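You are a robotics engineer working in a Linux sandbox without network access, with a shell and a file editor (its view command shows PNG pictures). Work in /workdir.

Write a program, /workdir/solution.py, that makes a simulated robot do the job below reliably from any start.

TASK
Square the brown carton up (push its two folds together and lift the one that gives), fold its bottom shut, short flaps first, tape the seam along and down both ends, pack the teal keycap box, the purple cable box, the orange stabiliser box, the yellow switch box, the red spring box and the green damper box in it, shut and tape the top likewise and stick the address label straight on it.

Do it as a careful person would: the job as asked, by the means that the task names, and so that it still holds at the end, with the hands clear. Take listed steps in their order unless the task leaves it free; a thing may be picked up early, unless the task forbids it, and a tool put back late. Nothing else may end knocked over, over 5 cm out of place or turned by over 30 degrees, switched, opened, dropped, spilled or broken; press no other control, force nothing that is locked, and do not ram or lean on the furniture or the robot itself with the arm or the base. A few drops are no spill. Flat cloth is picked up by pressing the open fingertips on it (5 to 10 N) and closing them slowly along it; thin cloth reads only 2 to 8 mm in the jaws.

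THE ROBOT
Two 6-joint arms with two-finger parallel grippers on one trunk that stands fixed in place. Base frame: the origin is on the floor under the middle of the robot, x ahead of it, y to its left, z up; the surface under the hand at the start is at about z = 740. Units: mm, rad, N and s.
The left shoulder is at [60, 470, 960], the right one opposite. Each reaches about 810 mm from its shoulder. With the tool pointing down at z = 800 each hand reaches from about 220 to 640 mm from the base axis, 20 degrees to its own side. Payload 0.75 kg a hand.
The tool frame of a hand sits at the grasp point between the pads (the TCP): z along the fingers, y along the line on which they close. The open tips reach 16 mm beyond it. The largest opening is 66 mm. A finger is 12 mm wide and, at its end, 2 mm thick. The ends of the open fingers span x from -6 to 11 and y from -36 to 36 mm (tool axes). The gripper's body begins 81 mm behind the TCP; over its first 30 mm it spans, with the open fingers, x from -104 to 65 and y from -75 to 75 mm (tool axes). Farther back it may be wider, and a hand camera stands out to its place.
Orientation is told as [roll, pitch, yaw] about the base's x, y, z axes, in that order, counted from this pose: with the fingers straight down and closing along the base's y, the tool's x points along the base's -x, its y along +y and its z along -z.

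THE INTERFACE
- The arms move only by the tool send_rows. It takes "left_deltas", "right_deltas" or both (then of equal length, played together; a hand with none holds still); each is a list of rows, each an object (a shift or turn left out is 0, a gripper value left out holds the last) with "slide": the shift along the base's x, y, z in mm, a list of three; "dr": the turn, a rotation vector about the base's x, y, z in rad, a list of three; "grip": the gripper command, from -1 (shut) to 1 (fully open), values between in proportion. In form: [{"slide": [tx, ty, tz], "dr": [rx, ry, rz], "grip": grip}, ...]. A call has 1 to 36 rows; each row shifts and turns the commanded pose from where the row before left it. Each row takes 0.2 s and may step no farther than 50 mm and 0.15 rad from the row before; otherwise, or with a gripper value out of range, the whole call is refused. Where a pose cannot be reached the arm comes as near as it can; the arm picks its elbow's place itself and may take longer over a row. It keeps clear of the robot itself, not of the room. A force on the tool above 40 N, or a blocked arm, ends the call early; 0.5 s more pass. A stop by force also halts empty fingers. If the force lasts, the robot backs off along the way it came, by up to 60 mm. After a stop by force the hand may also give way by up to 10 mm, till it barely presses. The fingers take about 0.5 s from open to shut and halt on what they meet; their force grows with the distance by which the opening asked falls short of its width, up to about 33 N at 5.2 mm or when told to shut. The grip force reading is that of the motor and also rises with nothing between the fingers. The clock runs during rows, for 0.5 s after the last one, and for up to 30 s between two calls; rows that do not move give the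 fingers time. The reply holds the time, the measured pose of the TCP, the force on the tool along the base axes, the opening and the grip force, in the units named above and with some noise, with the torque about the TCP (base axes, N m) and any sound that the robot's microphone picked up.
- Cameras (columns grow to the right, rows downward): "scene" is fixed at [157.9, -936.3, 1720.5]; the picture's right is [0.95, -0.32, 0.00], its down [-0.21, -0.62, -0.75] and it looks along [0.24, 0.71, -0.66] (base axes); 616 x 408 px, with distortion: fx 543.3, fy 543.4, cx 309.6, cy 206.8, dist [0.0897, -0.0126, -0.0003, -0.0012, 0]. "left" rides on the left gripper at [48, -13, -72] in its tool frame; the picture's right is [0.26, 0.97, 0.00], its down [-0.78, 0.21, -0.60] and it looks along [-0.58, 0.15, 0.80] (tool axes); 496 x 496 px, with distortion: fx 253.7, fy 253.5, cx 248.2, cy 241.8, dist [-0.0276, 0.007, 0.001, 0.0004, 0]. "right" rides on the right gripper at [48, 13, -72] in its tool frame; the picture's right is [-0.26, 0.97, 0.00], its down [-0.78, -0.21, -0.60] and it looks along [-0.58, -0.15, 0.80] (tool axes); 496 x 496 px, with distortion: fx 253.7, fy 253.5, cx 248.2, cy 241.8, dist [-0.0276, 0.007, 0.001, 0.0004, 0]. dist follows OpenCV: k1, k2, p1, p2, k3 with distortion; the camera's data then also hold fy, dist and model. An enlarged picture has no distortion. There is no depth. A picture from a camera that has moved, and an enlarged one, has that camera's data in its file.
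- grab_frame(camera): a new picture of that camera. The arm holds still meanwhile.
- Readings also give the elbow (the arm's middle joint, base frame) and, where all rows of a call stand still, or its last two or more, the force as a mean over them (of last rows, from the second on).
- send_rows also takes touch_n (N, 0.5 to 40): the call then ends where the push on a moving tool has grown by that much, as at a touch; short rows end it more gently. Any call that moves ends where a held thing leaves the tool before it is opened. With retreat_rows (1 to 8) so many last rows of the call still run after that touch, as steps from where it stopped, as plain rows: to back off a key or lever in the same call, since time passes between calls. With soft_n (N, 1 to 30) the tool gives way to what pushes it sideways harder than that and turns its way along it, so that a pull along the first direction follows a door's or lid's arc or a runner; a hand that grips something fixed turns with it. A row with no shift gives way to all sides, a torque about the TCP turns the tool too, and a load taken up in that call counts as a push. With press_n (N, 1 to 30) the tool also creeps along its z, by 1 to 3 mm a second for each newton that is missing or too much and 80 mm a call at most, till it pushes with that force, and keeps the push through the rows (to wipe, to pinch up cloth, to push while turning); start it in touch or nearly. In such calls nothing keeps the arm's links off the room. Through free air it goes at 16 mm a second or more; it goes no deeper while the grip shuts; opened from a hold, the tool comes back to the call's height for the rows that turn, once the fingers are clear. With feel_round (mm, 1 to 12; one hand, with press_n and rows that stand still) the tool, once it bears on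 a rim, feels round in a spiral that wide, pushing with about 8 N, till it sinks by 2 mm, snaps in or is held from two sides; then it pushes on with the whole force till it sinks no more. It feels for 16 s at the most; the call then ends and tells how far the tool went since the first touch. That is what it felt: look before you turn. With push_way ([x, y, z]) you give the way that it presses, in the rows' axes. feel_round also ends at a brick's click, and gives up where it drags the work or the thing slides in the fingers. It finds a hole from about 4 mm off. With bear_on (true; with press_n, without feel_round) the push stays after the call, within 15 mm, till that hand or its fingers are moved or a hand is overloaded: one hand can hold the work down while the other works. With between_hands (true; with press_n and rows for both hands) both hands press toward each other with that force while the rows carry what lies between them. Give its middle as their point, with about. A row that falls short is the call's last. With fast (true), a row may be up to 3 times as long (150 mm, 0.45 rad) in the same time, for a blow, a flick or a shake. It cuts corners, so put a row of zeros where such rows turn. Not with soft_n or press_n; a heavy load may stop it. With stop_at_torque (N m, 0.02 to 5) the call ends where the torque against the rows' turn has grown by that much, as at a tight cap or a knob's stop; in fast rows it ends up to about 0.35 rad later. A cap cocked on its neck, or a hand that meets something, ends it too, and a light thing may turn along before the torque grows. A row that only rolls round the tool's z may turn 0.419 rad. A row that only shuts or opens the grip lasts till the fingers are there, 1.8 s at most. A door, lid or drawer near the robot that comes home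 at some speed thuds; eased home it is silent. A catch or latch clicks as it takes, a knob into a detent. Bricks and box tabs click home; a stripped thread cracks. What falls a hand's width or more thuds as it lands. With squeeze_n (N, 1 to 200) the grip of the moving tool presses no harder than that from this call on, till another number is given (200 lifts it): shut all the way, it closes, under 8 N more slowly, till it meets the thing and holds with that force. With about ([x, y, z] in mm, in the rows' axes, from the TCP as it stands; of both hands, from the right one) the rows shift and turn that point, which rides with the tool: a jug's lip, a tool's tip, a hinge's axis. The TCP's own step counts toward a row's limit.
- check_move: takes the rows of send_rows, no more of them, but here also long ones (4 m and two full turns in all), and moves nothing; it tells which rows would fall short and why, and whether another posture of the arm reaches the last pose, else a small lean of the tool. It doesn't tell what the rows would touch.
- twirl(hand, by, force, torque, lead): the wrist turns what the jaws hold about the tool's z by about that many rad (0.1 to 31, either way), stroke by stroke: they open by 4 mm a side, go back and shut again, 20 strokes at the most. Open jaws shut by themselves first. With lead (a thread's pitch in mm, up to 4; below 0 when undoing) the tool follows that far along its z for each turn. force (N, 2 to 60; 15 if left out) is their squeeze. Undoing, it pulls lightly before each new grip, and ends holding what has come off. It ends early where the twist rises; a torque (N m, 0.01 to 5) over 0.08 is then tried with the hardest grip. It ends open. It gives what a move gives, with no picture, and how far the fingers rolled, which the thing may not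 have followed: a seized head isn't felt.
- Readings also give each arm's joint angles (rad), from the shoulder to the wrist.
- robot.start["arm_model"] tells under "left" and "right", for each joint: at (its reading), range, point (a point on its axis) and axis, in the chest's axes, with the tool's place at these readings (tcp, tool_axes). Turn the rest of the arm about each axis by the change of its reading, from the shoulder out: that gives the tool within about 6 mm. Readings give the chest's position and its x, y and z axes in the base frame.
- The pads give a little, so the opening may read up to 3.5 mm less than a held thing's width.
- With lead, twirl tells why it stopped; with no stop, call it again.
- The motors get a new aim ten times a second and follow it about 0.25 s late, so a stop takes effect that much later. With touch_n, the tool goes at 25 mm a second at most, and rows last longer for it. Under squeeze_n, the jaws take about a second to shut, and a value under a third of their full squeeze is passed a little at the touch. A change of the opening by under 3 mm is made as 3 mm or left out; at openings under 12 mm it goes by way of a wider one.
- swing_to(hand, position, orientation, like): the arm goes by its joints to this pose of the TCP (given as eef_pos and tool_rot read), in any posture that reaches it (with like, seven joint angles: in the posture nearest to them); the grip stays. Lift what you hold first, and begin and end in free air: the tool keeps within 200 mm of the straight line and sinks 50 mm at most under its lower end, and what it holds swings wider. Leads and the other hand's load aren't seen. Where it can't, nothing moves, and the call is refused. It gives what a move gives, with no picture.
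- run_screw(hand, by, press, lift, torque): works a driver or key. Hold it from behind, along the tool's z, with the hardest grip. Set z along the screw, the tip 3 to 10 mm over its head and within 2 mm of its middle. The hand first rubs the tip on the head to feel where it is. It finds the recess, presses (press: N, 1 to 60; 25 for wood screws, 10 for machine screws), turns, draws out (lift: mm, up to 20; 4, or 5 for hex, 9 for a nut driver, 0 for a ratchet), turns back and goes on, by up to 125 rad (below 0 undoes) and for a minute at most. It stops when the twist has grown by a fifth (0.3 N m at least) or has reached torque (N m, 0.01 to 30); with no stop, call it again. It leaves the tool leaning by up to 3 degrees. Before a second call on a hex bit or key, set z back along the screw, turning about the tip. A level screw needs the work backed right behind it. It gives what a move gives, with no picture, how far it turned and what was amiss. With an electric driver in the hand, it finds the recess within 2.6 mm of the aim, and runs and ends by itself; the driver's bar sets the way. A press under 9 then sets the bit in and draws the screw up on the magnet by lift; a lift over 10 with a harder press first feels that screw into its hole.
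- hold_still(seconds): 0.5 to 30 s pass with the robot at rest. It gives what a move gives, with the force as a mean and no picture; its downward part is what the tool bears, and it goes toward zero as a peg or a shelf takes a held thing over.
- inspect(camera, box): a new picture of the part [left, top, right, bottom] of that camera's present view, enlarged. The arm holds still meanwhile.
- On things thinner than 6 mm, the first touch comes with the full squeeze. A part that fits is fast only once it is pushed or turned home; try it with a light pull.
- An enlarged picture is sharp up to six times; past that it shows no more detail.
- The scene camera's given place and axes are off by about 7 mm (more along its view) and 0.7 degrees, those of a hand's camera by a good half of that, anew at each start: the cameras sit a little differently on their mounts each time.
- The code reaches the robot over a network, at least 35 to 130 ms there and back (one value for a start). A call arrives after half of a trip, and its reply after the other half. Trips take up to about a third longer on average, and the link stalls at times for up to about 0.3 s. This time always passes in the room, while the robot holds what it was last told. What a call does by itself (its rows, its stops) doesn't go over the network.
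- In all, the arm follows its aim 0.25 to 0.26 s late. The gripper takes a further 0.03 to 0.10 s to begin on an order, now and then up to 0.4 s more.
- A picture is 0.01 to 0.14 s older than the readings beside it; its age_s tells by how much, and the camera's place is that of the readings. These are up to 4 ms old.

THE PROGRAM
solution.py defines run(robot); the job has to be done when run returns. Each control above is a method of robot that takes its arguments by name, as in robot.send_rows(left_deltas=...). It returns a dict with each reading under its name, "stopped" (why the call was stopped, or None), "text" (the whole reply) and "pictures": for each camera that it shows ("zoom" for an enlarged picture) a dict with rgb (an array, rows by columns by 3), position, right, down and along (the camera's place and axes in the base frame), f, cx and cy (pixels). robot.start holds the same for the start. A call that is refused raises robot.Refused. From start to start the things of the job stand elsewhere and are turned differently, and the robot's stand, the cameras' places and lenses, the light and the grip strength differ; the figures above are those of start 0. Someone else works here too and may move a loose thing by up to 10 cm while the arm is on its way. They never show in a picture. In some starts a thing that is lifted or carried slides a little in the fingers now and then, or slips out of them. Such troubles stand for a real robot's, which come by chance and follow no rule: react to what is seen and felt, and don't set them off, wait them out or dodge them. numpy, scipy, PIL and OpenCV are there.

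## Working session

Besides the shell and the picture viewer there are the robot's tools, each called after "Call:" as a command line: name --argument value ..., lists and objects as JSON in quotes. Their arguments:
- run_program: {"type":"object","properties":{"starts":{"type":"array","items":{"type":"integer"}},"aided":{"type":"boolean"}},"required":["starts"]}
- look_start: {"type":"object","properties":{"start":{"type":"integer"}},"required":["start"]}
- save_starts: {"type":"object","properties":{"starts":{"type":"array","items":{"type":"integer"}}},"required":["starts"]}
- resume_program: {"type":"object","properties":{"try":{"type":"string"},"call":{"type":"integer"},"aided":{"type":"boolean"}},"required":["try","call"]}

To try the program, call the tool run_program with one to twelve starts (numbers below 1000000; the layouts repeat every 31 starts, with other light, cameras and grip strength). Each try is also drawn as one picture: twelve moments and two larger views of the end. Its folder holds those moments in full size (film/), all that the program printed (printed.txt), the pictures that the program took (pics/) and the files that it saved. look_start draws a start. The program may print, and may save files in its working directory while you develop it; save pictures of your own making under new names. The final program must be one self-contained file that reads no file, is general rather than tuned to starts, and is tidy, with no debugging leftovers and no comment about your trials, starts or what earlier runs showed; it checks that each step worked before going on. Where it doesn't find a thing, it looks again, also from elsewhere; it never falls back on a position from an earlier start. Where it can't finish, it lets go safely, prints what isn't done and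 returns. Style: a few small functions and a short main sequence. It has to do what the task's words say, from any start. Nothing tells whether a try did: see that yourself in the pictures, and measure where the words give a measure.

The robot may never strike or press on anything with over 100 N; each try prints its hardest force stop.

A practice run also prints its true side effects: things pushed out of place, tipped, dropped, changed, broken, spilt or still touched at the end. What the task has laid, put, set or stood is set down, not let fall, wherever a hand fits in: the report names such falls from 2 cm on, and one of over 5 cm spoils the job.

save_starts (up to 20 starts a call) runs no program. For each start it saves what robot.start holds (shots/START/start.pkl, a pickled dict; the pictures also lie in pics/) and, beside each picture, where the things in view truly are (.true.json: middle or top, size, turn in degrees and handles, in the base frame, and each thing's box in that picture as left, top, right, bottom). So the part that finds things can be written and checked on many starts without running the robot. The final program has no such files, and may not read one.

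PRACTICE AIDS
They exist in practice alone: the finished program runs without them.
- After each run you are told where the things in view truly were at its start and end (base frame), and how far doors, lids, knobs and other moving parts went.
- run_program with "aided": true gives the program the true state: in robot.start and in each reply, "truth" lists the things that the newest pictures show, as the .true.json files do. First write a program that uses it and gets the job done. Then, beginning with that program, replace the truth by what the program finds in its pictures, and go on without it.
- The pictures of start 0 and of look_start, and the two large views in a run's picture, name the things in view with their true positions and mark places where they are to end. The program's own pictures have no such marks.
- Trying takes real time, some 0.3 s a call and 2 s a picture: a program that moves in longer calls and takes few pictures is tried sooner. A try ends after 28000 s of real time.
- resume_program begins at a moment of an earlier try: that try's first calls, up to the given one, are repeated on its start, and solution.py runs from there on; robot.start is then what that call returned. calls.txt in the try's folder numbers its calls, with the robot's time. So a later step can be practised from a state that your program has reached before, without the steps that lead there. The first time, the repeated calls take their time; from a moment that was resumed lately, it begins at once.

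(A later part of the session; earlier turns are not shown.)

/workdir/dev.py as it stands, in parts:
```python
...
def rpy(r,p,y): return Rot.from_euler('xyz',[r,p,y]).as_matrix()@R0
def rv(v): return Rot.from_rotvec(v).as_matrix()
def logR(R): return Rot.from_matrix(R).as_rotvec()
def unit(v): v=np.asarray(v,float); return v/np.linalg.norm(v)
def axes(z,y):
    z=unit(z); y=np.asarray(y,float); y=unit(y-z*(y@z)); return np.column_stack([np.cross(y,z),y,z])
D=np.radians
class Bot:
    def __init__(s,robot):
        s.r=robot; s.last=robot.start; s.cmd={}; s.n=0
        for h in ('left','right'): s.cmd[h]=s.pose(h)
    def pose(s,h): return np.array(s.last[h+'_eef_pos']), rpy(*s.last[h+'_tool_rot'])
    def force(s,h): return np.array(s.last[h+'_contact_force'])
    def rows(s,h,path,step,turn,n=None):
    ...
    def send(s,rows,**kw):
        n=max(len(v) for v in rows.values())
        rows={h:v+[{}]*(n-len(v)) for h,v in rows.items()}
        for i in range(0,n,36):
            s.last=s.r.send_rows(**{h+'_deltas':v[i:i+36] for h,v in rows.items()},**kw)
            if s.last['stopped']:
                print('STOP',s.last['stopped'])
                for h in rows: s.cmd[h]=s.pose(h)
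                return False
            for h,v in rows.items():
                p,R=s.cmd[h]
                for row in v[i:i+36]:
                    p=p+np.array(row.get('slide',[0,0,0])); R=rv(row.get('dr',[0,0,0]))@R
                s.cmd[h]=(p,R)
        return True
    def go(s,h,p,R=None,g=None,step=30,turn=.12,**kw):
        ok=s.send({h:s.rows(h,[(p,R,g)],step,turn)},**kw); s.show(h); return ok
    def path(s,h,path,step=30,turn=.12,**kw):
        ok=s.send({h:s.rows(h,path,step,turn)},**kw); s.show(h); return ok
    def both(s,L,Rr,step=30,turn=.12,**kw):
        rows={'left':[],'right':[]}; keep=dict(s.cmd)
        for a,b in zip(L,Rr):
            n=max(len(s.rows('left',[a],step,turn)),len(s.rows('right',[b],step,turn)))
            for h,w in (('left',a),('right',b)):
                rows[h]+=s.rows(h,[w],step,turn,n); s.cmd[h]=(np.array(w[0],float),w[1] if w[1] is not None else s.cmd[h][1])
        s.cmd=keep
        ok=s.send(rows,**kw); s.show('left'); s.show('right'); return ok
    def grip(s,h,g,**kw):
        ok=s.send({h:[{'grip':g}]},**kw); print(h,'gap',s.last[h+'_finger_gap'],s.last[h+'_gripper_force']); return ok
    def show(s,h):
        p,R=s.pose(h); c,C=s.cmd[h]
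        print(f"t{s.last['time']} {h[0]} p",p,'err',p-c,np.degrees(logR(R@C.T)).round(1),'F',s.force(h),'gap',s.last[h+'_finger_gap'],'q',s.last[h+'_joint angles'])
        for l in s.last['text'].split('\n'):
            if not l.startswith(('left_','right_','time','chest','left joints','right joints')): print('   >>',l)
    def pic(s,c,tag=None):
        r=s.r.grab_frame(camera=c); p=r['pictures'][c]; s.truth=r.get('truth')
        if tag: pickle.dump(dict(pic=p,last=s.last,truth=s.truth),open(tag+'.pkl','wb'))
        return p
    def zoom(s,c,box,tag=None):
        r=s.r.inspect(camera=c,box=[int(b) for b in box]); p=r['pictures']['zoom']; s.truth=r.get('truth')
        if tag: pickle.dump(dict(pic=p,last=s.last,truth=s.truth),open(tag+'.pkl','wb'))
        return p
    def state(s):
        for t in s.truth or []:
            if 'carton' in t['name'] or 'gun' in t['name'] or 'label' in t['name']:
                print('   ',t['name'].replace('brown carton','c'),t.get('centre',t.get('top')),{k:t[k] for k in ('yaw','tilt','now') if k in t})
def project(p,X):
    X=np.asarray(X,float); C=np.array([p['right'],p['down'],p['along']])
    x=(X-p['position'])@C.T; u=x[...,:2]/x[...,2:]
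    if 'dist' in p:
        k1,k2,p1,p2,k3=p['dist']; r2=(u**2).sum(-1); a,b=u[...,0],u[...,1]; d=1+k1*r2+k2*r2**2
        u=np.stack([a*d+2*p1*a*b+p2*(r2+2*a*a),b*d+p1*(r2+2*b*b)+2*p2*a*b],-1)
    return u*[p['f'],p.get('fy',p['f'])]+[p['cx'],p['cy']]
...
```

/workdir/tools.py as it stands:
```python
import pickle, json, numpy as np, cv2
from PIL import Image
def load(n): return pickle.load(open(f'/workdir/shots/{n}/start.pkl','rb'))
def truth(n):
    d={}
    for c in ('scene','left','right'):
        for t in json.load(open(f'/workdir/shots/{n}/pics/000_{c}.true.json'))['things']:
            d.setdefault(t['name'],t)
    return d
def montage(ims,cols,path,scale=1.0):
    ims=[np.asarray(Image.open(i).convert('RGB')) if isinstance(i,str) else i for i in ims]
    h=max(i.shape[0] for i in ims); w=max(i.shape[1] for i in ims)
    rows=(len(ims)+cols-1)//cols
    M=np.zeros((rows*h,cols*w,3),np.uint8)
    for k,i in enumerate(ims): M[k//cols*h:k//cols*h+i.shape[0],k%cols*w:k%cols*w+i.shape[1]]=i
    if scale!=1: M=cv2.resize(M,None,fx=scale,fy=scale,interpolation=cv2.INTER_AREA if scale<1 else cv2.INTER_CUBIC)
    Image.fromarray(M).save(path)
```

```bash
cd /workdir; cat > kin.py <<'E'
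import numpy as np
from dev import *
def Ry(a): c,s=np.cos(a),np.sin(a); return np.array([[c,0,s],[0,1,0],[-s,0,c]])
def Rz(a): c,s=np.cos(a),np.sin(a); return np.array([[c,-s,0],[s,c,0],[0,0,1]])
def Rx(a): c,s=np.cos(a),np.sin(a); return np.array([[1,0,0],[0,c,-s],[0,s,c]])
IDX=[0,1,3,4,5,6]
SG={'left':-1,'right':1}
LIM=np.array([[-3.054,3.054],[-1.815,1.222],[0.035,3.107],[-3.054,3.054],[-1.833,2.199],[-3.054,3.054]])
L1=np.hypot(59.55,300); A1=np.arctan2(59.55,300)
def fk(h,q,full=False):
    s=SG[h]; S=np.array([60,-470*s,960.]); R=Rz(s*q[0]); A=[np.array([0,0,s*1.]),R[:,1],R[:,1]]
    R=R@Ry(q[1]); E=S+R@[59.55,0,300]; R=R@Ry(q[2]); W=E+R[:,2]*300; A.append(s*R[:,2])
    R=R@Rz(s*q[3]); A.append(R[:,1]); R=R@Ry(q[4]); A.append(s*R[:,2]); R=R@Rz(s*q[5]); p=W+R[:,2]*199.8
    if full: return p,R,np.array([S,S,E,W,W,W]),np.array(A)
    return p,R
def ik(h,p,R,flip=False):
    s=SG[h]; d=np.asarray(p,float)-199.8*R[:,2]-[60,-470*s,960.]
    a=np.arctan2(d[1],d[0]); r=np.hypot(d[0],d[1]); L=np.linalg.norm(d)
    c=(L*L-L1*L1-9e4)/(600*L1)
    if abs(c)>1: return None
    e=np.arccos(c); up=np.arctan2(r,d[2])-np.arctan2(300*np.sin(e),L1+300*np.cos(e))
    q2=up-A1; q3=e+A1
    M=(Rz(a)@Ry(q2+q3)).T@R
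    f=-1 if flip else 1
    q5=f*np.arccos(np.clip(M[2,2],-1,1)); q4=np.arctan2(f*M[1,2],f*M[0,2]); q6=np.arctan2(f*M[2,1],-f*M[2,0])
    return np.array([s*a,q2,q3,s*q4,q5,s*q6])
def margin(h,p,R,flip=False):
    q=ik(h,p,R,flip)
    if q is None: return -9
    return min(np.min(q-LIM[:,0]),np.min(LIM[:,1]-q),q[2]-A1-0.1)
E
python3 -c "
from kin import *; from tools import *
s=load(0)
for h in ('left','right'):
    print(ik(h,s[h+'_eef_pos'],rpy(*s[h+'_tool_rot'])), s[h+'_joint angles'])
d=pickle.load(open('runs/004_start0/gun1.pkl','rb'))
print(d['truth']); print(d['pic'].keys())
print(open('shots/0/pics/000_left.true.json').read()[:1500])
"; ls runs/004_start0/pics
```

```text
[ 0.42 -0.16  1.96  0.    1.34  0.42] [0.421, -0.157, 0.0, 1.963, 0.0, 1.344, 0.421]
[1.12 0.65 0.96 0.   1.54 1.12] [1.121, 0.653, 0.0, 0.963, 0.002, 1.539, 1.117]
[{'name': 'brown carton', 'centre': [476.0, 90.0, 742.0], 'size': [230.0, 96.0, 4.0], 'yaw': -90.0, 'tilt': 0, 'foot_top_z': [740.0, 743.0]}, {'name': 'teal keycap box', 'centre': [350.0, 297.0, 758.0], 'size': [90.0, 45.0, 36.0], 'yaw': -171.0, 'tilt': 0, 'foot_top_z': [740.0, 776.0]}, {'name': 'brown carton inside', 'top': [434.0, 90.0, 823.0], 'size': [218.0, 148.0], 'yaw': -90.0}, {'name': 'purple cable box', 'centre': [675.0, 276.0, 758.0], 'size': [90.0, 45.0, 36.0], 'yaw': -111.0, 'tilt': 0, 'foot_top_z': [740.0, 776.0]}, {'name': 'orange stabiliser box', 'centre': [565.0, 276.0, 758.0], 'size': [90.0, 45.0, 36.0], 'yaw': -35.0, 'tilt': 0, 'foot_top_z': [740.0, 776.0]}, {'name': 'yellow switch box', 'centre': [327.0, 436.0, 758.0], 'size': [55.0, 45.0, 36.0], 'yaw': 48.0, 'tilt': 0, 'foot_top_z': [740.0, 776.0]}, {'name': 'red spring box', 'centre': [566.0, 486.0, 758.0], 'size': [55.0, 45.0, 36.0], 'yaw': 163.0, 'tilt': 0, 'foot_top_z':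 [740.0, 776.0]}, {'name': 'green damper box', 'centre': [657.0, 169.0, 758.0], 'size': [55.0, 45.0, 36.0], 'yaw': -115.0, 'tilt': 0, 'foot_top_z': [740.0, 776.0]}, {'name': 'address label', 'centre': [561.0, -400.0, 815.0], 'size': [76.0, 114.0, 0.0], 'yaw': -90.0, 'tilt': 0, 'foot_top_z': [814.0, 816.0]}, {'name': 'blue tape gun', 'centre': [495.0, -271.0, 769.0], 'size': [307.0, 125.0, 58.0], 'yaw': 10.0, 'tilt': 0, 'foot_top_z': [740.0, 798.0], 'handles': [[406.0, -304.0, 769.0]]}, {'name': 'label feeder', 'centre': [587.0, -400.0, 777.0], 'size': [120.0, 118.0, 75.0], 'yaw': -90.0, 'tilt': 0, 'foot_top_z': [740.0, 815.0]}, {'name': 'brown carton right wall', 'centre': [476.0, -105.0, 745.0], 'moves': 'turns', 'axis': [-1.0, 0.0, 0.0], 'pivot': [476.0, -25.0, 743.0], 'now': 2.0, 'shut_open': [90.0, 0.0]}, {'name': 'brown carton right top flap', 'centre': [561.0, -105.0, 745.0], 'handles': [[593.0, -105.0, 745.0]], 'moves': 'turns', 'axis': [0.0, -1.0, 0.03], 'pivot': [520.0, -105.0, 745.0], 'now': -0.0, 'shut_open': [90.0, 0.0]}, {'name': 'brown carton back wall', 'centre': [476.0, -70.0, 751.0], 'moves': 'turns', 'axis': [-1.0, 0.0, 0.0], 'pivot': [476.0, -185.0, 749.0], 'now': 178.0, 'shut_open': [90.0, 0.0]}, {'name': 'brown carton right bottom flap', 'centre': [391.0, -105.0, 745.0], 'handles': [[359.0, -79.0, 744.0]], 'moves': 'turns', 'axis': [0.0, 1.0, -0.03], 'pivot': [432.0, -105.0, 745.0], 'now': -0.0, 'shut_open': [90.0, 0.0]}, {'name': 'brown carton back top flap', 'centre': [565.0, -70.0, 751.0], 'handles': [[597.0, -70.0, 751.0]], 'moves': 'turns', 'axis': [0.0, 1.0, 0.0], 'pivot': [524.0, -70.0, 751.0], 'now': 0.0, 'shut_open': [90.0, 0.0]}]
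dict_keys(['position', 'right', 'down', 'along', 'f', 'cx', 'cy', 'fy', 'dist', 'model', 'age_s', 'rgb'])
{"time_s": 0.0, "things": [{"name": "brown carton", "centre": [476.0, 90.0, 742.0], "size": [230.0, 96.0, 4.0], "yaw": -90.0, "tilt": 0, "foot_top_z": [740.0, 743.0], "box": [-2, 126, 135, 173]}, {"name": "teal keycap box", "centre": [350.0, 297.0, 758.0], "size": [90.0, 45.0, 36.0], "yaw": -171.0, "tilt": 0, "foot_top_z": [740.0, 776.0], "box": [185, 72, 233, 166]}, {"name": "brown carton inside", "top": [434.0, 90.0, 823.0], "size": [218.0, 148.0], "yaw": -90.0}, {"name": "purple cable box", "centre": [675.0, 276.0, 758.0], "size": [90.0, 45.0, 36.0], "yaw": -111.0, "tilt": 0, "foot_top_z": [740.0, 776.0], "box": [139, 279, 198, 325]}, {"name": "orange stabiliser box", "centre": [565.0, 276.0, 758.0], "size": [90.0, 45.0, 36.0], "yaw": -35.0, "tilt": 0, "foot_top_z": [740.0, 776.0], "box": [143, 228, 205, 286]}, {"name": "yellow switch box", "centre": [327.0, 436.0, 758.0], "size": [55.0, 45.0, 36.0], "yaw": 48.0, "tilt": 0, "foot_top_z": [740.0, 776.0], "box": [301, 97, 363, 168]}, {"name": "red spring box", "centre": [566.0, 486.0, 758.0], "size": [55.0, 45.0, 36.0], "yaw": 163.0, "tilt": 0, "foot_top_z": [740.0, 776.0], "box": [277, 262, 320, 306]}, {"name": "green damper box", "centre": [657.0, 169.0, 758.0], "size": [55.0, 45.0, 36.0], "yaw": -115.0, "tilt": 0, "foot_top_z": [740.0, 776.0], "box": [112, 274, 133, 305]}, {"name": "address label", "centre": [561.0, -400.0, 815.0], "size": [76.0, 114.0, 0.0], "yaw": -90.0, "tilt": 0, "foot_top_z": [814.0, 816.0]}, {"name"
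000_left.json
000_left.png
000_right.json
000_right.png
000_scene.json
000_scene.png
002_right.json
002_right.png
003_zoom.json
003_zoom.png
004_zoom.json
004_zoom.png
005_zoom.json
005_zoom.png
006_zoom.json
006_zoom.png
008_right.json
008_right.png
010_scene.json
010_scene.png
012_right.json
012_right.png
014_right.json
014_right.png
017_right.json
017_right.png
018_zoom.json
018_zoom.png
019_zoom.json
019_zoom.png
```

```bash
cd /workdir; cat > tmp/camerr.py <<'E'
import sys; sys.path.insert(0,'/workdir')
from kin import *; from tools import *
from scipy.optimize import least_squares
import itertools
def corners(t):
    s=np.array(t['size'])/2; R=Rz(D(t['yaw']))
    return np.array([R@(s*k) for k in itertools.product((-1,1),repeat=3)])+t['centre']
def moved(p,x):
    q=dict(p); Q=rv(x[3:]); q['position']=p['position']+x[:3]
    for k in ('right','down','along'): q[k]=Q@p[k]
    return q
for n in range(31):
  s=load(n)
  for c in ('left','scene'):
    p=s['pictures'][c]; T=[t for t in json.load(open(f'shots/{n}/pics/000_{c}.true.json'))['things'] if 'box' in t and t['name'].endswith('box')]
    def res(x):
        q=moved(p,x); r=[]
        for t in T:
            u=project(q,corners(t)); r+=list(np.r_[u.min(0),u.max(0)]-t['box'])
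        return np.r_[r,x[:3]/10]
    o=least_squares(res,np.zeros(6),loss='soft_l1',x_scale=[1,1,1,.003,.003,.003])
    print(n,c,len(T),o.x[:3],np.degrees(o.x[3:]),'med',np.median(abs(o.fun[:-3])).round(2),np.median(abs(res(np.zeros(6))[:-3])).round(2), end=' | ')
  print()
E
python3 tmp/camerr.py
```

```text
0 left 6 [-3.03  0.03  4.4 ] [-1.74  0.46 -0.34] med 0.35 5.58 | 0 scene 5 [-1.86 -2.97  2.23] [ 0.24 -0.45  0.39] med 0.37 2.1 | 
1 left 6 [ 8.96 -4.36 -9.26] [-0.53 -1.2   2.92] med 0.26 4.9 | 1 scene 6 [ 2.98 -1.57 -2.16] [-0.54  0.2   0.17] med 0.17 2.46 | 
2 left 4 [-3.05  1.37 10.24] [-1.98  1.2  -1.6 ] med 0.28 10.41 | 2 scene 6 [ 0.86 -2.13  2.55] [-0.04  0.35  0.2 ] med 0.3 0.91 | 
3 left 6 [5.72 2.06 0.07] [-0.43 -0.67 -0.79] med 0.54 4.63 | 3 scene 6 [ 2.02 -9.4   2.5 ] [ 0.09  0.06 -0.36] med 0.48 2.68 | 
4 left 6 [-3.7  -2.65  4.07] [-3.13 -0.84  2.66] med 0.56 6.22 | 4 scene 5 [ 1.33  1.72 -1.1 ] [ 0.52  0.39 -0.93] med 0.28 3.02 | 
5 left 6 [-1.    8.38  2.61] [ 0.37  1.57 -1.76] med 0.2 5.5 | 5 scene 6 [-3.79 -7.8   0.19] [-0.12  0.42 -0.6 ] med 0.47 2.47 | 
6 left 5 [ 2.35  6.31 10.64] [-0.46  2.55  1.56] med 0.26 8.47 | 6 scene 5 [-3.47 -3.55 -1.58] [ 0.39 -1.39 -0.42] med 0.38 5.93 | 
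7 left 6 [-0.54  4.9   0.55] [ 1.92  1.46 -3.71] med 0.35 6.26 | 7 scene 6 [-0.43  2.68 -3.01] [-0.04 -0.32 -0.16] med 0.19 0.74 | 
8 left 6 [1.58 3.09 4.14] [ 2.84 -0.25 -3.16] med 0.28 5.77 | 8 scene 6 [-0.12 -1.94  0.39] [-0.71  0.4  -0.01] med 0.34 4.53 | 
9 left 6 [-0.46  0.32  9.28] [-0.3   3.02  0.05] med 0.31 7.61 | 9 scene 6 [-3.83 -4.84  3.36] [0.72 0.04 0.12] med 0.36 4.12 | 
10 left 5 [4.79 6.77 4.26] [ 0.92  1.56 -0.44] med 0.75 5.76 | 10 scene 6 [3.51 0.35 2.08] [-0.11  1.07 -0.97] med 0.22 7.12 | 
11 left 6 [-1.12 -3.99  5.19] [-0.91 -1.05  3.46] med 0.31 4.95 | 11 scene 6 [-3.35  4.92  2.08] [-0.14 -0.61  0.06] med 0.19 3.42 | 
12 left 6 [0.22 3.4  1.83] [-0.8   1.51  1.44] med 0.38 5.48 | 12 scene 4 [-4.67 -1.83  3.75] [-0.39 -0.56  0.29] med 0.38 0.67 | 
13 left 6 [-1.74  1.59 -1.28] [ 3.33 -2.24 -5.31] med 0.29 8.81 | 13 scene 6 [0.36 2.12 6.77] [ 0.27  0.36 -0.35] med 0.27 2.71 | 
14 left 5 [-6.94 21.29  5.56] [-4.79 -1.38  1.61] med 1.09 5.26 | 14 scene 6 [ -3.21 -15.61   4.22] [ 0.08 -0.79  0.98] med 0.27 2.25 | 
15 left 4 [-1.47  6.59  1.15] [ 0.43  0.35 -2.59] med 0.56 4.94 | 15 scene 5 [-5.   10.66  3.92] [0.17 0.76 0.2 ] med 0.31 5.05 | 
16 left 6 [-2.26  5.72  1.37] [ 1.6   1.85 -1.63] med 0.6 8.56 | 16 scene 6 [-1.66 -9.82  0.29] [-0.22 -0.12 -0.38] med 0.31 4.24 | 
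17 left 6 [-5.85  6.96 -0.02] [ 1.03 -2.51 -3.78] med 0.26 6.94 | 17 scene 6 [-6.54  3.29  4.55] [ 0.61 -0.69  0.56] med 0.28 6.3 | 
18 left 5 [-5.72  1.68  0.72] [-1.01 -0.46 -0.14] med 0.4 2.13 | 18 scene 6 [ 0.03  5.74 -6.44] [-0.35 -0.49 -0.73] med 0.27 4.7 | 
19 left 6 [1.52 6.29 3.93] [ 1.4  -0.05 -0.66] med 0.48 6.48 | 19 scene 6 [3.19 4.17 2.58] [-0.29  0.08  0.01] med 0.29 1.49 | 
20 left 6 [-2.08 -0.97  0.37] [ 1.43 -1.27 -1.04] med 0.21 4.78 | 20 scene 6 [ 2.01  1.19 -1.82] [ 0.58  0.89 -0.71] med 0.22 6.74 | 
21 left 6 [96.94 98.66  4.92] [-14.34  16.16  -1.62] med 2.29 15.39 | 21 scene 5 [-1.76  0.46 -0.92] [-0.36 -0.73  0.58] med 0.56 1.05 | 
22 left 6 [-3.75  6.46  3.66] [-5.59 -0.23  3.57] med 0.29 7.77 | 22 scene 6 [ 0.03 -3.49 -1.08] [ 0.13  0.05 -0.08] med 0.37 0.36 | 
23 left 6 [193.93 -49.61  61.06] [ 4.55 26.89  5.12] med 6.38 8.36 | 23 scene 3 [ 0.92  1.43 -0.67] [-0.2   0.27  0.35] med 0.21 3.13 | 
24 left 6 [ 1.19  1.82 -0.52] [-1.41 -0.3  -1.23] med 0.26 3.9 | 24 scene 5 [-2.    1.81  6.24] [0.1  0.06 0.13] med 0.3 1.39 | 
25 left 4 [-12.26  34.12  -8.94] [-7.67 -3.82 -3.05] med 1.46 7.42 | 25 scene 6 [-1.51  2.23  8.24] [0.46 0.78 0.57] med 0.52 7.19 | 
26 left 6 [-12.82  -0.69   8.84] [ 4.01 -2.94 -2.45] med 0.27 11.59 | 26 scene 6 [ 1.4  -2.93  3.1 ] [-0.78 -0.64  0.36] med 0.31 5.93 | 
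27 left 6 [ 2.98 -0.8   0.04] [0.39 0.25 2.05] med 0.21 3.33 | 27 scene 4 [ 0.75  1.85 -1.85] [-0.59 -0.73 -0.58] med 0.28 9.59 | 
28 left 6 [-1.31  9.31  1.31] [-3.92  2.69  0.8 ] med 0.52 10.48 | 28 scene 6 [-2.3  -2.19  0.37] [ 0.21 -0.16  0.09] med 0.24 1.24 | 
29 left 6 [-8.48 -0.54  2.28] [ 1.39 -3.41  0.66] med 0.64 9.17 | 29 scene 6 [ 2.4  -8.01  1.39] [ 0.33  0.25 -0.49] med 0.29 2.83 | 
30 left 5 [-0.91 -2.15 -0.53] [ 2.78 -0.08 -2.14] med 0.29 3.02 | 30 scene 6 [-2.39 -3.34 10.45] [ 0.57 -0.33 -0.66] med 0.38 5.39 | 
```

```bash
cd /workdir; cat >> dev.py <<'E'
def tool(az,el,roll=0):
    """fingers point toward azimuth az (deg), el deg below level; roll 0: closing line level, hand camera underneath"""
    a,e=D(az),D(el); z=np.array([np.cos(a)*np.cos(e),np.sin(a)*np.cos(e),-np.sin(e)]); y=np.array([-np.sin(a),np.cos(a),0])
    return axes(z,y)@rv([0,0,D(roll)])
def around(b,X,r,tag=None,c='scene'):
    p=b.r.start['pictures']['scene'] if 'scene' in b.r.start.get('pictures',{}) else None
    if p is None:
        if not hasattr(b,'sc'): b.sc=b.pic('scene')
        p=b.sc
    u=project(p,X); k=r*p['f']/((np.array(X)-p['position'])@p['along'])
    return b.zoom('scene',[max(0,u[0]-1.5*k),max(0,u[1]-k),min(615,u[0]+1.5*k),min(407,u[1]+k)],tag)
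Bot.around=around
E
cat > solution.py <<'E'
import sys; sys.path.insert(0,'/workdir')
from kin import *
def run(robot):
    b=Bot(robot); sc=robot.start['pictures']['scene']
    z=unit(np.cross(sc['along'],[0,1,0])); z*=np.sign(z[0])
    X=np.array([560,-300,1050.]); v=unit(X-sc['position']); z=unit(np.cross(v,[0,0,1])); print(z)
    for y in (v,np.cross(z,v)):
        R=axes(z,y); print(ik('right',X,R))
        b.go('right',X,R,g=1); b.around(X-z*70,90,f'g{b.n}'); b.n+=1
        b.grip('right',-1); b.around(X-z*70,90,f'g{b.n}'); b.n+=1
    b.go('right',[400,-250,950],tool(60,60))
    b.both([([476,240,800],tool(-70,50),-1)],[([440,-205,800],tool(60,60),-1)])
    b.go('left',[476,230,735],touch_n=4)
    b.go('right',[440,-200,735],touch_n=4)
    b.around([476,200,760],80); b.around([440,-190,760],80)
E
cat > mm.py <<'E'
import sys,glob
from tools import *
run=sorted(glob.glob('/workdir/runs/*'))[-1] if len(sys.argv)<2 or sys.argv[1]=='-' else glob.glob('/workdir/runs/'+sys.argv[1]+'*')[0]
f=[x for x in sorted(glob.glob(run+'/pics/*.png')) if '/000_' not in x]
if len(sys.argv)>2: f=eval('f['+sys.argv[2]+']') if ':' in sys.argv[2] else [f[int(i)] for i in sys.argv[2].split(',')]
cols=int(sys.argv[3]) if len(sys.argv)>3 else 3
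print(run,[x.split('/')[-1][:-4] for x in f])
montage(f,cols,'/workdir/tmp/m.png',float(sys.argv[4]) if len(sys.argv)>4 else 0.8)
E
```

```text
(no output)
```

Call:
run_program --starts '[0]' --aided true

```text
start 0: the program ran to its end; ended at 20 s after 14 calls; force stops 0; side effects: none; picture: runs/005_start0/film.png
truly, at the start (base frame, mm): brown carton middle [476.0, 90.0, 742.0], turned -90.0 degrees; teal keycap box middle [350.0, 297.0, 758.0], turned -171.0 degrees; brown carton inside top [434.0, 90.0, 823.0], turned -90.0 degrees; purple cable box middle [675.0, 276.0, 758.0], turned -111.0 degrees; orange stabiliser box middle [565.0, 276.0, 758.0], turned -35.0 degrees; yellow switch box middle [327.0, 436.0, 758.0], turned 48.0 degrees; red spring box middle [566.0, 486.0, 758.0], turned 163.0 degrees; green damper box middle [657.0, 169.0, 758.0], turned -115.0 degrees; address label middle [561.0, -400.0, 815.0], turned -90.0 degrees; brown carton back bottom flap middle [387.0, -70.0, 751.0], turned to 0.0 degrees (shut 90.0, open 0.0); brown carton front bottom flap middle [387.0, 90.0, 742.0], turned to 0.0 degrees (shut 90.0, open 0.0); brown carton left bottom flap middle [391.0, 125.0, 748.0], turned to 0.0 degrees (shut 90.0, open 0.0); brown carton right bottom flap middle [391.0, -105.0, 745.0], turned to -0.0 degrees (shut 90.0, open 0.0); brown carton back wall middle [476.0, -70.0, 751.0], turned to 178.0 degrees (shut 90.0, open 0.0); brown carton left wall middle [476.0, 125.0, 748.0], turned to 2.0 degrees (shut 90.0, open 0.0); brown carton right wall middle [476.0, -105.0, 745.0], turned to 2.0 degrees (shut 90.0, open 0.0)
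truly, at the end (base frame, mm): brown carton middle [476.0, 90.0, 742.0], turned -90.0 degrees; teal keycap box middle [350.0, 297.0, 758.0], turned -171.0 degrees; brown carton inside top [434.0, 90.0, 823.0], turned -90.0 degrees; purple cable box middle [675.0, 276.0, 758.0], turned -111.0 degrees; orange stabiliser box middle [565.0, 276.0, 758.0], turned -35.0 degrees; yellow switch box middle [327.0, 436.0, 758.0], turned 48.0 degrees; red spring box middle [566.0, 486.0, 758.0], turned 163.0 degrees; green damper box middle [657.0, 169.0, 758.0], turned -115.0 degrees; address label middle [561.0, -400.0, 815.0], turned -90.0 degrees; blue tape gun middle [495.0, -271.0, 769.0], turned 10.0 degrees; brown carton left bottom flap middle [391.0, 125.0, 748.0], turned to 0.0 degrees (shut 90.0, open 0.0); brown carton left wall middle [476.0, 125.0, 748.0], turned to 2.0 degrees (shut 90.0, open 0.0); brown carton right wall middle [476.0, -105.0, 745.0], turned to 2.0 degrees (shut 90.0, open 0.0); brown carton front bottom flap middle [387.0, 90.0, 742.0], turned to 0.0 degrees (shut 90.0, open 0.0); brown carton right bottom flap middle [391.0, -105.0, 745.0], turned to -0.0 degrees (shut 90.0, open 0.0); brown carton back wall middle [476.0, -70.0, 751.0], turned to 178.0 degrees (shut 90.0, open 0.0)
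truly, parts that move: brown carton back bottom flap turns from 90 (shut) to 0 (open) degrees: 0 at the start, 0 to 0 on the way, 0 at the end; brown carton front bottom flap turns from 90 (shut) to 0 (open) degrees: 0 at the start, 0 to 0 on the way, 0 at the end; brown carton left bottom flap turns from 90 (shut) to 0 (open) degrees: 0 at the start, 0 to 0 on the way, 0 at the end; brown carton right bottom flap turns from 90 (shut) to 0 (open) degrees: -0 at the start, -0 to -0 on the way, -0 at the end; brown carton back wall turns from 90 (shut) to 0 (open) degrees: 178 at the start, 178 to 178 on the way, 178 at the end; brown carton left wall turns from 90 (shut) to 0 (open) degrees: 2 at the start, 2 to 2 on the way, 2 at the end; brown carton right wall turns from 90 (shut) to 0 (open) degrees: 2 at the start, 2 to 2 on the way, 2 at the end; brown carton back top flap turns from 90 (shut) to 0 (open) degrees: 0 at the start, 0 to 0 on the way, 0 at the end
[ 0.85 -0.53  0.  ]
[ 0.7   0.42  1.71 -1.74  1.31  1.42]
t3.4 r p [ 559.7 -295.1 1052.7] err [-0.3  4.9  2.7] [0.  1.5 1.3] F [2.3 3.4 0.9] gap 66.0 q [0.702, 0.407, 0.0, 1.707, -1.723, 1.281, 1.389]
right gap 0.0 25.6
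[ 0.7   0.42  1.71 -1.74  1.31  3.  ]
t8.2 r p [ 559.4 -299.8 1054.6] err [-0.6  0.2  4.6] [-1.4  0.1  0.5] F [-5.5 -4.4  1.3] gap 66.0 q [0.696, 0.412, 0.0, 1.716, -1.754, 1.306, 2.976]
right gap 0.0 23.6
t12.8 r p [ 458.9 -266.1  984.7] err [ 58.9 -16.1  34.7] [ 24.4 -18.  -38.5] F [ 2.8  3.  -4.5] gap 0.0 q [0.482, -0.084, 0.0, 2.286, -2.925, 0.098, 3.072]
   >> right hand out of reach, approached as far as the arm can: row 13 (row 13: joint 6 at its end (1 is at the shoulder); short by 5.0 mm and 0.07 rad)
t14.6 l p [405.2 292.6 903. ] err [-70.8  52.6 103. ] [12.2 17.6 33.1] F [ 0.4 -1.1  4. ] gap 0.0 q [0.38, 0.054, 0.0, 2.105, 0.293, 0.688, -0.419]
   >> right hand out of reach, approached as far as the arm can: row 6 (row 6: joint 6 at its end (1 is at the shoulder); short by 14.0 mm and 0.017 rad)
t14.6 r p [ 472.5 -248.9  933.8] err [ 32.5 -43.9 133.8] [ 23.6 -20.1 -37.7] F [-4.2 -1.4  3.8] gap 0.0 q [0.522, 0.103, 0.0, 2.286, -2.906, 0.305, 3.046]
   >> right hand out of reach, approached as far as the arm can: row 6 (row 6: joint 6 at its end (1 is at the shoulder); short by 14.0 mm and 0.017 rad)
t17.8 l p [405.6 284.1 838.2] err [-70.4  54.1 103.2] [11.9 17.6 33.4] F [1.9 0.2 3.6] gap 0.0 q [0.403, 0.209, 0.0, 2.168, 0.401, 0.473, -0.522]
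STOP stopped in row 2 (right hand): the force on the tool changed by as much as was asked; the commanded pose now lies on the row's line, as far along as the tool got
t19.5 r p [ 473.2 -246.3  914.4] err [0. 0. 0.] [0. 0. 0.] F [ 1.6  2.1 -6. ] gap 0.0 q [0.532, 0.159, 0.0, 2.285, -2.889, 0.344, 3.042]
   >> right hand out of reach, approached as far as the arm can: row 2 (row 2: joint 6 at its end (1 is at the shoulder); short by 12.0 mm and 0.017 rad)
   >> stopped in row 2 (right hand): the force on the tool changed by as much as was asked; the commanded pose now lies on the row's line, as far along as the tool got
```

```bash
cd /workdir; python3 mm.py - : 3 1
```

```text
/workdir/runs/005_start0 ['002_zoom', '004_zoom', '007_zoom', '009_zoom', '015_zoom', '016_zoom']
```

View /workdir/tmp/m.png

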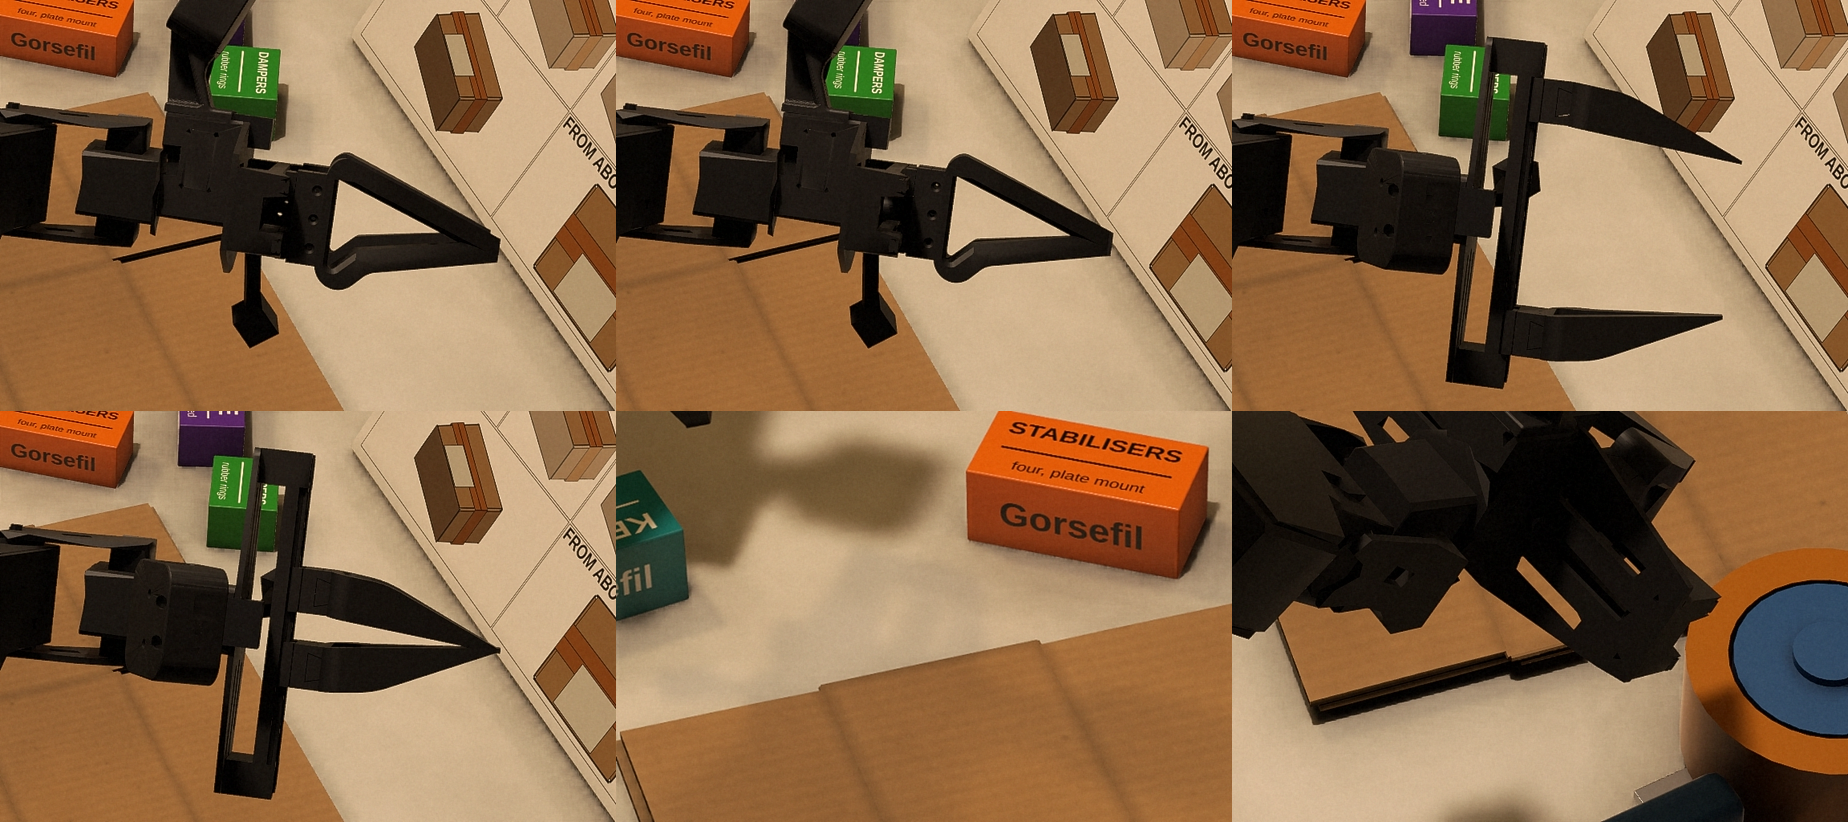

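```bash
cd /workdir; cat >> kin.py <<'E'
def ik_near(h,p,R,q0):
    best=None
    for f in (False,True):
        q=ik(h,p,R,f)
        if q is None: return None
        for j in (3,5): q[j]+=2*np.pi*np.round((q0[j]-q[j])/(2*np.pi))
        c=np.abs(q-q0).sum()
        if best is None or c<best[0]: best=(c,q)
    return best[1]
def ik_best(h,p,R):
    c=[]
    for f in (False,True):
        q=ik(h,p,R,f)
        if q is None: raise RuntimeError(f'unreachable {h} {p}')
        if (q>LIM[:,0]).all() and (q<LIM[:,1]).all(): c.append((abs(q[3])+.5*abs(q[5]),q))
    if not c: raise RuntimeError(f'limits {h} {p} {ik(h,p,R)}')
    return min(c,key=lambda t:t[0])[1]
def _q(s,h): return np.array(s.last[h+'_joint angles'])[IDX]
def _jpath(s,h,p,R,g=None,q1=None):
    q0=ik_near(h,*s.cmd[h],s.q(h)); q1=ik_best(h,p,R) if q1 is None else q1
    n=int(max(np.abs(q1-q0).max()/.1,np.linalg.norm(np.array(p)-s.cmd[h][0])/30))+1
    return [(*fk(h,q0+(q1-q0)*(i+1)/n),g) for i in range(n)]
def _move(s,h,p,R,g=None,**kw): return s.path(h,s.jpath(h,p,R,g),step=48,turn=.145,**kw)
def _move2(s,L,Rr,**kw):
    ok=s.send({h:s.rows(h,s.jpath(h,*w),48,.145) for h,w in (('left',L),('right',Rr))},**kw); s.show('left'); s.show('right'); return ok
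def _settle(s,h,p,R,n=2):
    for i in range(n):
        q,Q=s.pose(h); c,C=s.cmd[h]; s.send({h:s.rows(h,[(c+np.array(p)-q,R@Q.T@C)],30,.1)})
    print('settled',h,s.pose(h)[0]-p,np.degrees(logR(s.pose(h)[1]@R.T)))
Bot.q=_q; Bot.jpath=_jpath; Bot.move=_move; Bot.move2=_move2; Bot.settle=_settle
E
python3 - <<'E'
import re
s=open('/workdir/dev.py').read()
s=s.replace("""        for h in ('left','right'): s.cmd[h]=s.pose(h)
    def pose""","""        s.log={}
        if src:
            import glob
            log=pickle.load(open(glob.glob('/workdir/runs/'+src+'*')[0]+'/log.pkl','rb')); t=max(k for k in log if k<=robot.start.get('time',1e9)+.01)
            s.cmd,s.last=log[t]; s.cmd=dict(s.cmd); s.log={k:v for k,v in log.items() if k<=t}; print('resumed at',t)
        else:
            for h in ('left','right'): s.cmd[h]=s.pose(h)
    def save(s):
        s.log[s.last['time']]=(dict(s.cmd),{k:v for k,v in s.last.items() if k not in('pictures','truth')}); pickle.dump(s.log,open('log.pkl','wb'))
    def pose""").replace("def __init__(s,robot):","def __init__(s,robot,src=None):")
s=s.replace("""                for h in rows: s.cmd[h]=s.pose(h)
                return False""","""                for h in rows: s.cmd[h]=s.pose(h)
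                s.save(); return False""").replace("""                s.cmd[h]=(p,R)
        return True""","""                s.cmd[h]=(p,R)
                if h+' hand out of reach' in s.last['text']: s.cmd[h]=s.pose(h)
            s.save()
        return True""")
s=s.replace("""print('STOP',s.last['stopped'])""","""print('STOP',s.last['stopped'][:70])""")
s=s.replace("""'right joints')): print""","""'right joints','stopped')): print""")
s=s.replace("""'q',s.last[h+'_joint angles'])""","""'q',np.array(s.last[h+'_joint angles'])[[0,1,3,4,5,6]])""")
s=s.replace("""        for t in s.truth or []:
            if 'carton' in t['name'] or 'gun' in t['name'] or 'label' in t['name']:
                print('   ',t['name'].replace('brown carton','c'),t.get('centre',t.get('top')),{k:t[k] for k in ('yaw','tilt','now') if k in t})""",
"""        o=[]
        for t in s.truth or []:
            if 'now' in t: o.append(''.join(w[0] for w in t['name'].split()[2:])+'=%d'%t['now'])
            elif t['name'] in names: o.append(f"{t['name']} {t.get('centre')} yaw {t.get('yaw')} tilt {t.get('tilt')}")
        print('    ',' '.join(sorted(o)))""").replace("def state(s):","def state(s,names=('brown carton',)):")
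open('/workdir/dev.py','w').write(s)
E
cat > solution.py <<'E'
import sys; sys.path.insert(0,'/workdir')
from kin import *
def run(robot):
    b=Bot(robot)
    b.move2(([476,235,800],tool(-65,55),-1),([440,-205,800],tool(65,60),-1))
    b.go('left',[476,228,735],touch_n=4)
    b.go('right',[440,-200,735],touch_n=4)
    b.around([476,200,760],80); b.around([440,-190,760],80); b.state()
    p=b.cmd['left'][0]; b.go('left',p+[0,-12,0],step=3)
    p=b.cmd['right'][0]; b.go('right',p+[0,20,1],step=3)
    b.around([476,0,780],170); b.state()
    for a in (8,16,30):
        b.go('right',p+[0,20+160*(1-np.cos(D(a))),160*np.sin(D(a))],step=4); b.show('left')
        b.around([476,0,780],170); b.state()
E
```

```text
(no output)
```

Call:
run_program --starts '[0]' --aided true

```text
start 0: the program ran to its end; ended at 21 s after 14 calls; force stops 0; side effects: none; picture: runs/006_start0/film.png
truly, at the start (base frame, mm): brown carton middle [476.0, 90.0, 742.0], turned -90.0 degrees; teal keycap box middle [350.0, 297.0, 758.0], turned -171.0 degrees; brown carton inside top [434.0, 90.0, 823.0], turned -90.0 degrees; purple cable box middle [675.0, 276.0, 758.0], turned -111.0 degrees; orange stabiliser box middle [565.0, 276.0, 758.0], turned -35.0 degrees; yellow switch box middle [327.0, 436.0, 758.0], turned 48.0 degrees; red spring box middle [566.0, 486.0, 758.0], turned 163.0 degrees; green damper box middle [657.0, 169.0, 758.0], turned -115.0 degrees; address label middle [561.0, -400.0, 815.0], turned -90.0 degrees; brown carton back bottom flap middle [387.0, -70.0, 751.0], turned to 0.0 degrees (shut 90.0, open 0.0); brown carton front bottom flap middle [387.0, 90.0, 742.0], turned to 0.0 degrees (shut 90.0, open 0.0); brown carton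 left bottom flap middle [391.0, 125.0, 748.0], turned to 0.0 degrees (shut 90.0, open 0.0); brown carton right bottom flap middle [391.0, -105.0, 745.0], turned to -0.0 degrees (shut 90.0, open 0.0); brown carton back wall middle [476.0, -70.0, 751.0], turned to 178.0 degrees (shut 90.0, open 0.0); brown carton left wall middle [476.0, 125.0, 748.0], turned to 2.0 degrees (shut 90.0, open 0.0); brown carton right wall middle [476.0, -105.0, 745.0], turned to 2.0 degrees (shut 90.0, open 0.0)
truly, at the end (base frame, mm): brown carton middle [476.0, 90.0, 742.0], turned -90.0 degrees; teal keycap box middle [350.0, 297.0, 758.0], turned -171.0 degrees; brown carton inside top [434.0, 90.0, 823.0], turned -90.0 degrees; purple cable box middle [675.0, 276.0, 758.0], turned -111.0 degrees; orange stabiliser box middle [565.0, 276.0, 758.0], turned -35.0 degrees; yellow switch box middle [327.0, 436.0, 758.0], turned 48.0 degrees; red spring box middle [566.0, 486.0, 758.0], turned 163.0 degrees; green damper box middle [657.0, 169.0, 758.0], turned -115.0 degrees; address label middle [561.0, -400.0, 815.0], turned -90.0 degrees; brown carton left wall middle [476.0, 125.0, 748.0], turned to 2.0 degrees (shut 90.0, open 0.0); brown carton right bottom flap middle [391.0, -105.0, 745.0], turned to -0.0 degrees (shut 90.0, open 0.0); brown carton right wall middle [476.0, -105.0, 745.0], turned to 2.0 degrees (shut 90.0, open 0.0); brown carton left top flap middle [561.0, 125.0, 748.0], turned to 0.0 degrees (shut 90.0, open 0.0); brown carton left bottom flap middle [391.0, 125.0, 748.0], turned to 0.0 degrees (shut 90.0, open 0.0); brown carton back bottom flap middle [387.0, -70.0, 751.0], turned to 0.0 degrees (shut 90.0, open 0.0); brown carton back wall middle [476.0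, -70.0, 751.0], turned to 178.0 degrees (shut 90.0, open 0.0)
truly, parts that move: brown carton back bottom flap turns from 90 (shut) to 0 (open) degrees: 0 at the start, 0 to 0 on the way, 0 at the end; brown carton front bottom flap turns from 90 (shut) to 0 (open) degrees: 0 at the start, 0 to 0 on the way, 0 at the end; brown carton left bottom flap turns from 90 (shut) to 0 (open) degrees: 0 at the start, 0 to 0 on the way, 0 at the end; brown carton right bottom flap turns from 90 (shut) to 0 (open) degrees: -0 at the start, -0 to -0 on the way, -0 at the end; brown carton back wall turns from 90 (shut) to 0 (open) degrees: 178 at the start, 178 to 178 on the way, 178 at the end; brown carton left wall turns from 90 (shut) to 0 (open) degrees: 2 at the start, 2 to 2 on the way, 2 at the end; brown carton right wall turns from 90 (shut) to 0 (open) degrees: 2 at the start, 2 to 2 on the way, 2 at the end; brown carton left top flap turns from 90 (shut) to 0 (open) degrees: 0 at the start, 0 to 0 on the way, 0 at the end
t5.8 l p [470.9 234.5 799.9] err [-5.1 -0.5 -0.1] [-0.5  0.8 -0.6] F [-4.5  2.1  3.1] gap 0.0 q [ 0.34  0.5   1.95  1.09  0.5  -1.73]
t5.8 r p [ 433.5 -205.2  795.1] err [-6.5 -0.2 -4.9] [0.2 3.  1. ] F [ 6.8  3.7 -5.8] gap 0.0 q [ 0.47  0.48  1.97  0.85  0.47 -1.4 ]
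STOP stopped in row 3 (left hand): the force on the tool changed by as much
t8.7 l p [472.2 231.6 755.9] err [0. 0. 0.] [0. 0. 0.] F [ 0.2 -1.7  0.3] gap 0.0 q [ 0.35  0.62  1.93  1.28  0.45 -1.94]
STOP stopped in row 2 (right hand): the force on the tool changed by as muc
t10.5 r p [ 431.9 -206.3  776.1] err [0. 0. 0.] [0. 0. 0.] F [-0.4  0.7 -3.7] gap 0.0 q [ 0.47  0.52  1.97  0.91  0.44 -1.46]
     bbf=0 brown carton [476.0, 90.0, 742.0] yaw -90.0 tilt 0 lbf=0 ltf=0 lw=2 rbf=0 rw=2
t12.0 l p [471.4 221.  758.4] err [-0.8  1.4  2.5] [-0.   0.  -0.4] F [-5.9  2.6  3. ] gap 0.0 q [ 0.37  0.62  1.92  1.26  0.45 -1.89]
t14.0 r p [ 433.2 -187.1  784.2] err [ 1.3 -0.8  7.1] [ 0.2 -0.3  0. ] F [-4.3 -3.   1.3] gap 0.0 q [ 0.51  0.52  1.93  0.85  0.44 -1.36]
     bbf=0 brown carton [476.0, 90.0, 742.0] yaw -90.0 tilt 0 bw=178 ltf=0 lw=2 rbf=0 rw=2
t15.9 r p [ 429.9 -187.6  791.8] err [-2.   -2.86 -6.57] [-0.6  0.9 -0.1] F [-0.4 -0.7 -5.5] gap 0.0 q [ 0.52  0.5   1.93  0.77  0.47 -1.27]
t15.9 l p [472.5 220.6 758.4] err [0.3 1.  2.5] [ 0.  -0.1 -0.3] F [-3.3  2.3  2.3] gap 0.0 q [ 0.37  0.62  1.91  1.26  0.45 -1.89]
     bbf=0 brown carton [476.0, 90.0, 742.0] yaw -90.0 tilt 0 lbf=0 ltf=0 lw=2 rbf=0 rw=2
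t17.8 r p [ 430.  -182.1  813. ] err [-1.9 -2.  -7.2] [-0.6  1.  -0.1] F [-0.8 -0.4 -5.4] gap 0.0 q [ 0.53  0.46  1.91  0.69  0.52 -1.17]
t17.8 l p [472.8 220.5 758.5] err [0.6 0.9 2.6] [ 0.  -0.1 -0.3] F [-3.1  1.3  2.1] gap 0.0 q [ 0.37  0.62  1.91  1.26  0.45 -1.89]
     bbf=0 brown carton [476.0, 90.0, 742.0] yaw -90.0 tilt 0 lbf=0 ltf=0 lw=2 rbf=0 rw=2
t20.5 r p [ 431.5 -166.   848.4] err [-0.4  -1.14 -7.7 ] [-0.7  1.   0. ] F [-0.3 -0.5 -5.4] gap 0.0 q [ 0.56  0.4   1.85  0.57  0.59 -1.  ]
t20.5 l p [473.  220.3 758.5] err [0.8 0.7 2.6] [-0.  -0.2 -0.3] F [-2.1  1.6  1.7] gap 0.0 q [ 0.37  0.62  1.91  1.26  0.45 -1.89]
     bbf=0 brown carton [476.0, 90.0, 742.0] yaw -90.0 tilt 0 bw=178 lbf=0 ltf=0 lw=2 rbf=0 rw=2
```

```bash
cd /workdir; python3 mm.py - : 3 1; cat runs/006*/printed.txt
```

```text
/workdir/runs/006_start0 ['005_zoom', '006_zoom', '010_zoom', '012_zoom', '015_zoom', '017_zoom']
t5.8 l p [470.9 234.5 799.9] err [-5.1 -0.5 -0.1] [-0.5  0.8 -0.6] F [-4.5  2.1  3.1] gap 0.0 q [ 0.34  0.5   1.95  1.09  0.5  -1.73]
t5.8 r p [ 433.5 -205.2  795.1] err [-6.5 -0.2 -4.9] [0.2 3.  1. ] F [ 6.8  3.7 -5.8] gap 0.0 q [ 0.47  0.48  1.97  0.85  0.47 -1.4 ]
STOP stopped in row 3 (left hand): the force on the tool changed by as much
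t8.7 l p [472.2 231.6 755.9] err [0. 0. 0.] [0. 0. 0.] F [ 0.2 -1.7  0.3] gap 0.0 q [ 0.35  0.62  1.93  1.28  0.45 -1.94]
STOP stopped in row 2 (right hand): the force on the tool changed by as muc
t10.5 r p [ 431.9 -206.3  776.1] err [0. 0. 0.] [0. 0. 0.] F [-0.4  0.7 -3.7] gap 0.0 q [ 0.47  0.52  1.97  0.91  0.44 -1.46]
     bbf=0 brown carton [476.0, 90.0, 742.0] yaw -90.0 tilt 0 lbf=0 ltf=0 lw=2 rbf=0 rw=2
t12.0 l p [471.4 221.  758.4] err [-0.8  1.4  2.5] [-0.   0.  -0.4] F [-5.9  2.6  3. ] gap 0.0 q [ 0.37  0.62  1.92  1.26  0.45 -1.89]
t14.0 r p [ 433.2 -187.1  784.2] err [ 1.3 -0.8  7.1] [ 0.2 -0.3  0. ] F [-4.3 -3.   1.3] gap 0.0 q [ 0.51  0.52  1.93  0.85  0.44 -1.36]
     bbf=0 brown carton [476.0, 90.0, 742.0] yaw -90.0 tilt 0 bw=178 ltf=0 lw=2 rbf=0 rw=2
t15.9 r p [ 429.9 -187.6  791.8] err [-2.   -2.86 -6.57] [-0.6  0.9 -0.1] F [-0.4 -0.7 -5.5] gap 0.0 q [ 0.52  0.5   1.93  0.77  0.47 -1.27]
t15.9 l p [472.5 220.6 758.4] err [0.3 1.  2.5] [ 0.  -0.1 -0.3] F [-3.3  2.3  2.3] gap 0.0 q [ 0.37  0.62  1.91  1.26  0.45 -1.89]
     bbf=0 brown carton [476.0, 90.0, 742.0] yaw -90.0 tilt 0 lbf=0 ltf=0 lw=2 rbf=0 rw=2
t17.8 r p [ 430.  -182.1  813. ] err [-1.9 -2.  -7.2] [-0.6  1.  -0.1] F [-0.8 -0.4 -5.4] gap 0.0 q [ 0.53  0.46  1.91  0.69  0.52 -1.17]
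t17.8 l p [472.8 220.5 758.5] err [0.6 0.9 2.6] [ 0.  -0.1 -0.3] F [-3.1  1.3  2.1] gap 0.0 q [ 0.37  0.62  1.91  1.26  0.45 -1.89]
     bbf=0 brown carton [476.0, 90.0, 742.0] yaw -90.0 tilt 0 lbf=0 ltf=0 lw=2 rbf=0 rw=2
t20.5 r p [ 431.5 -166.   848.4] err [-0.4  -1.14 -7.7 ] [-0.7  1.   0. ] F [-0.3 -0.5 -5.4] gap 0.0 q [ 0.56  0.4   1.85  0.57  0.59 -1.  ]
t20.5 l p [473.  220.3 758.5] err [0.8 0.7 2.6] [-0.  -0.2 -0.3] F [-2.1  1.6  1.7] gap 0.0 q [ 0.37  0.62  1.91  1.26  0.45 -1.89]
     bbf=0 brown carton [476.0, 90.0, 742.0] yaw -90.0 tilt 0 bw=178 lbf=0 ltf=0 lw=2 rbf=0 rw=2
```

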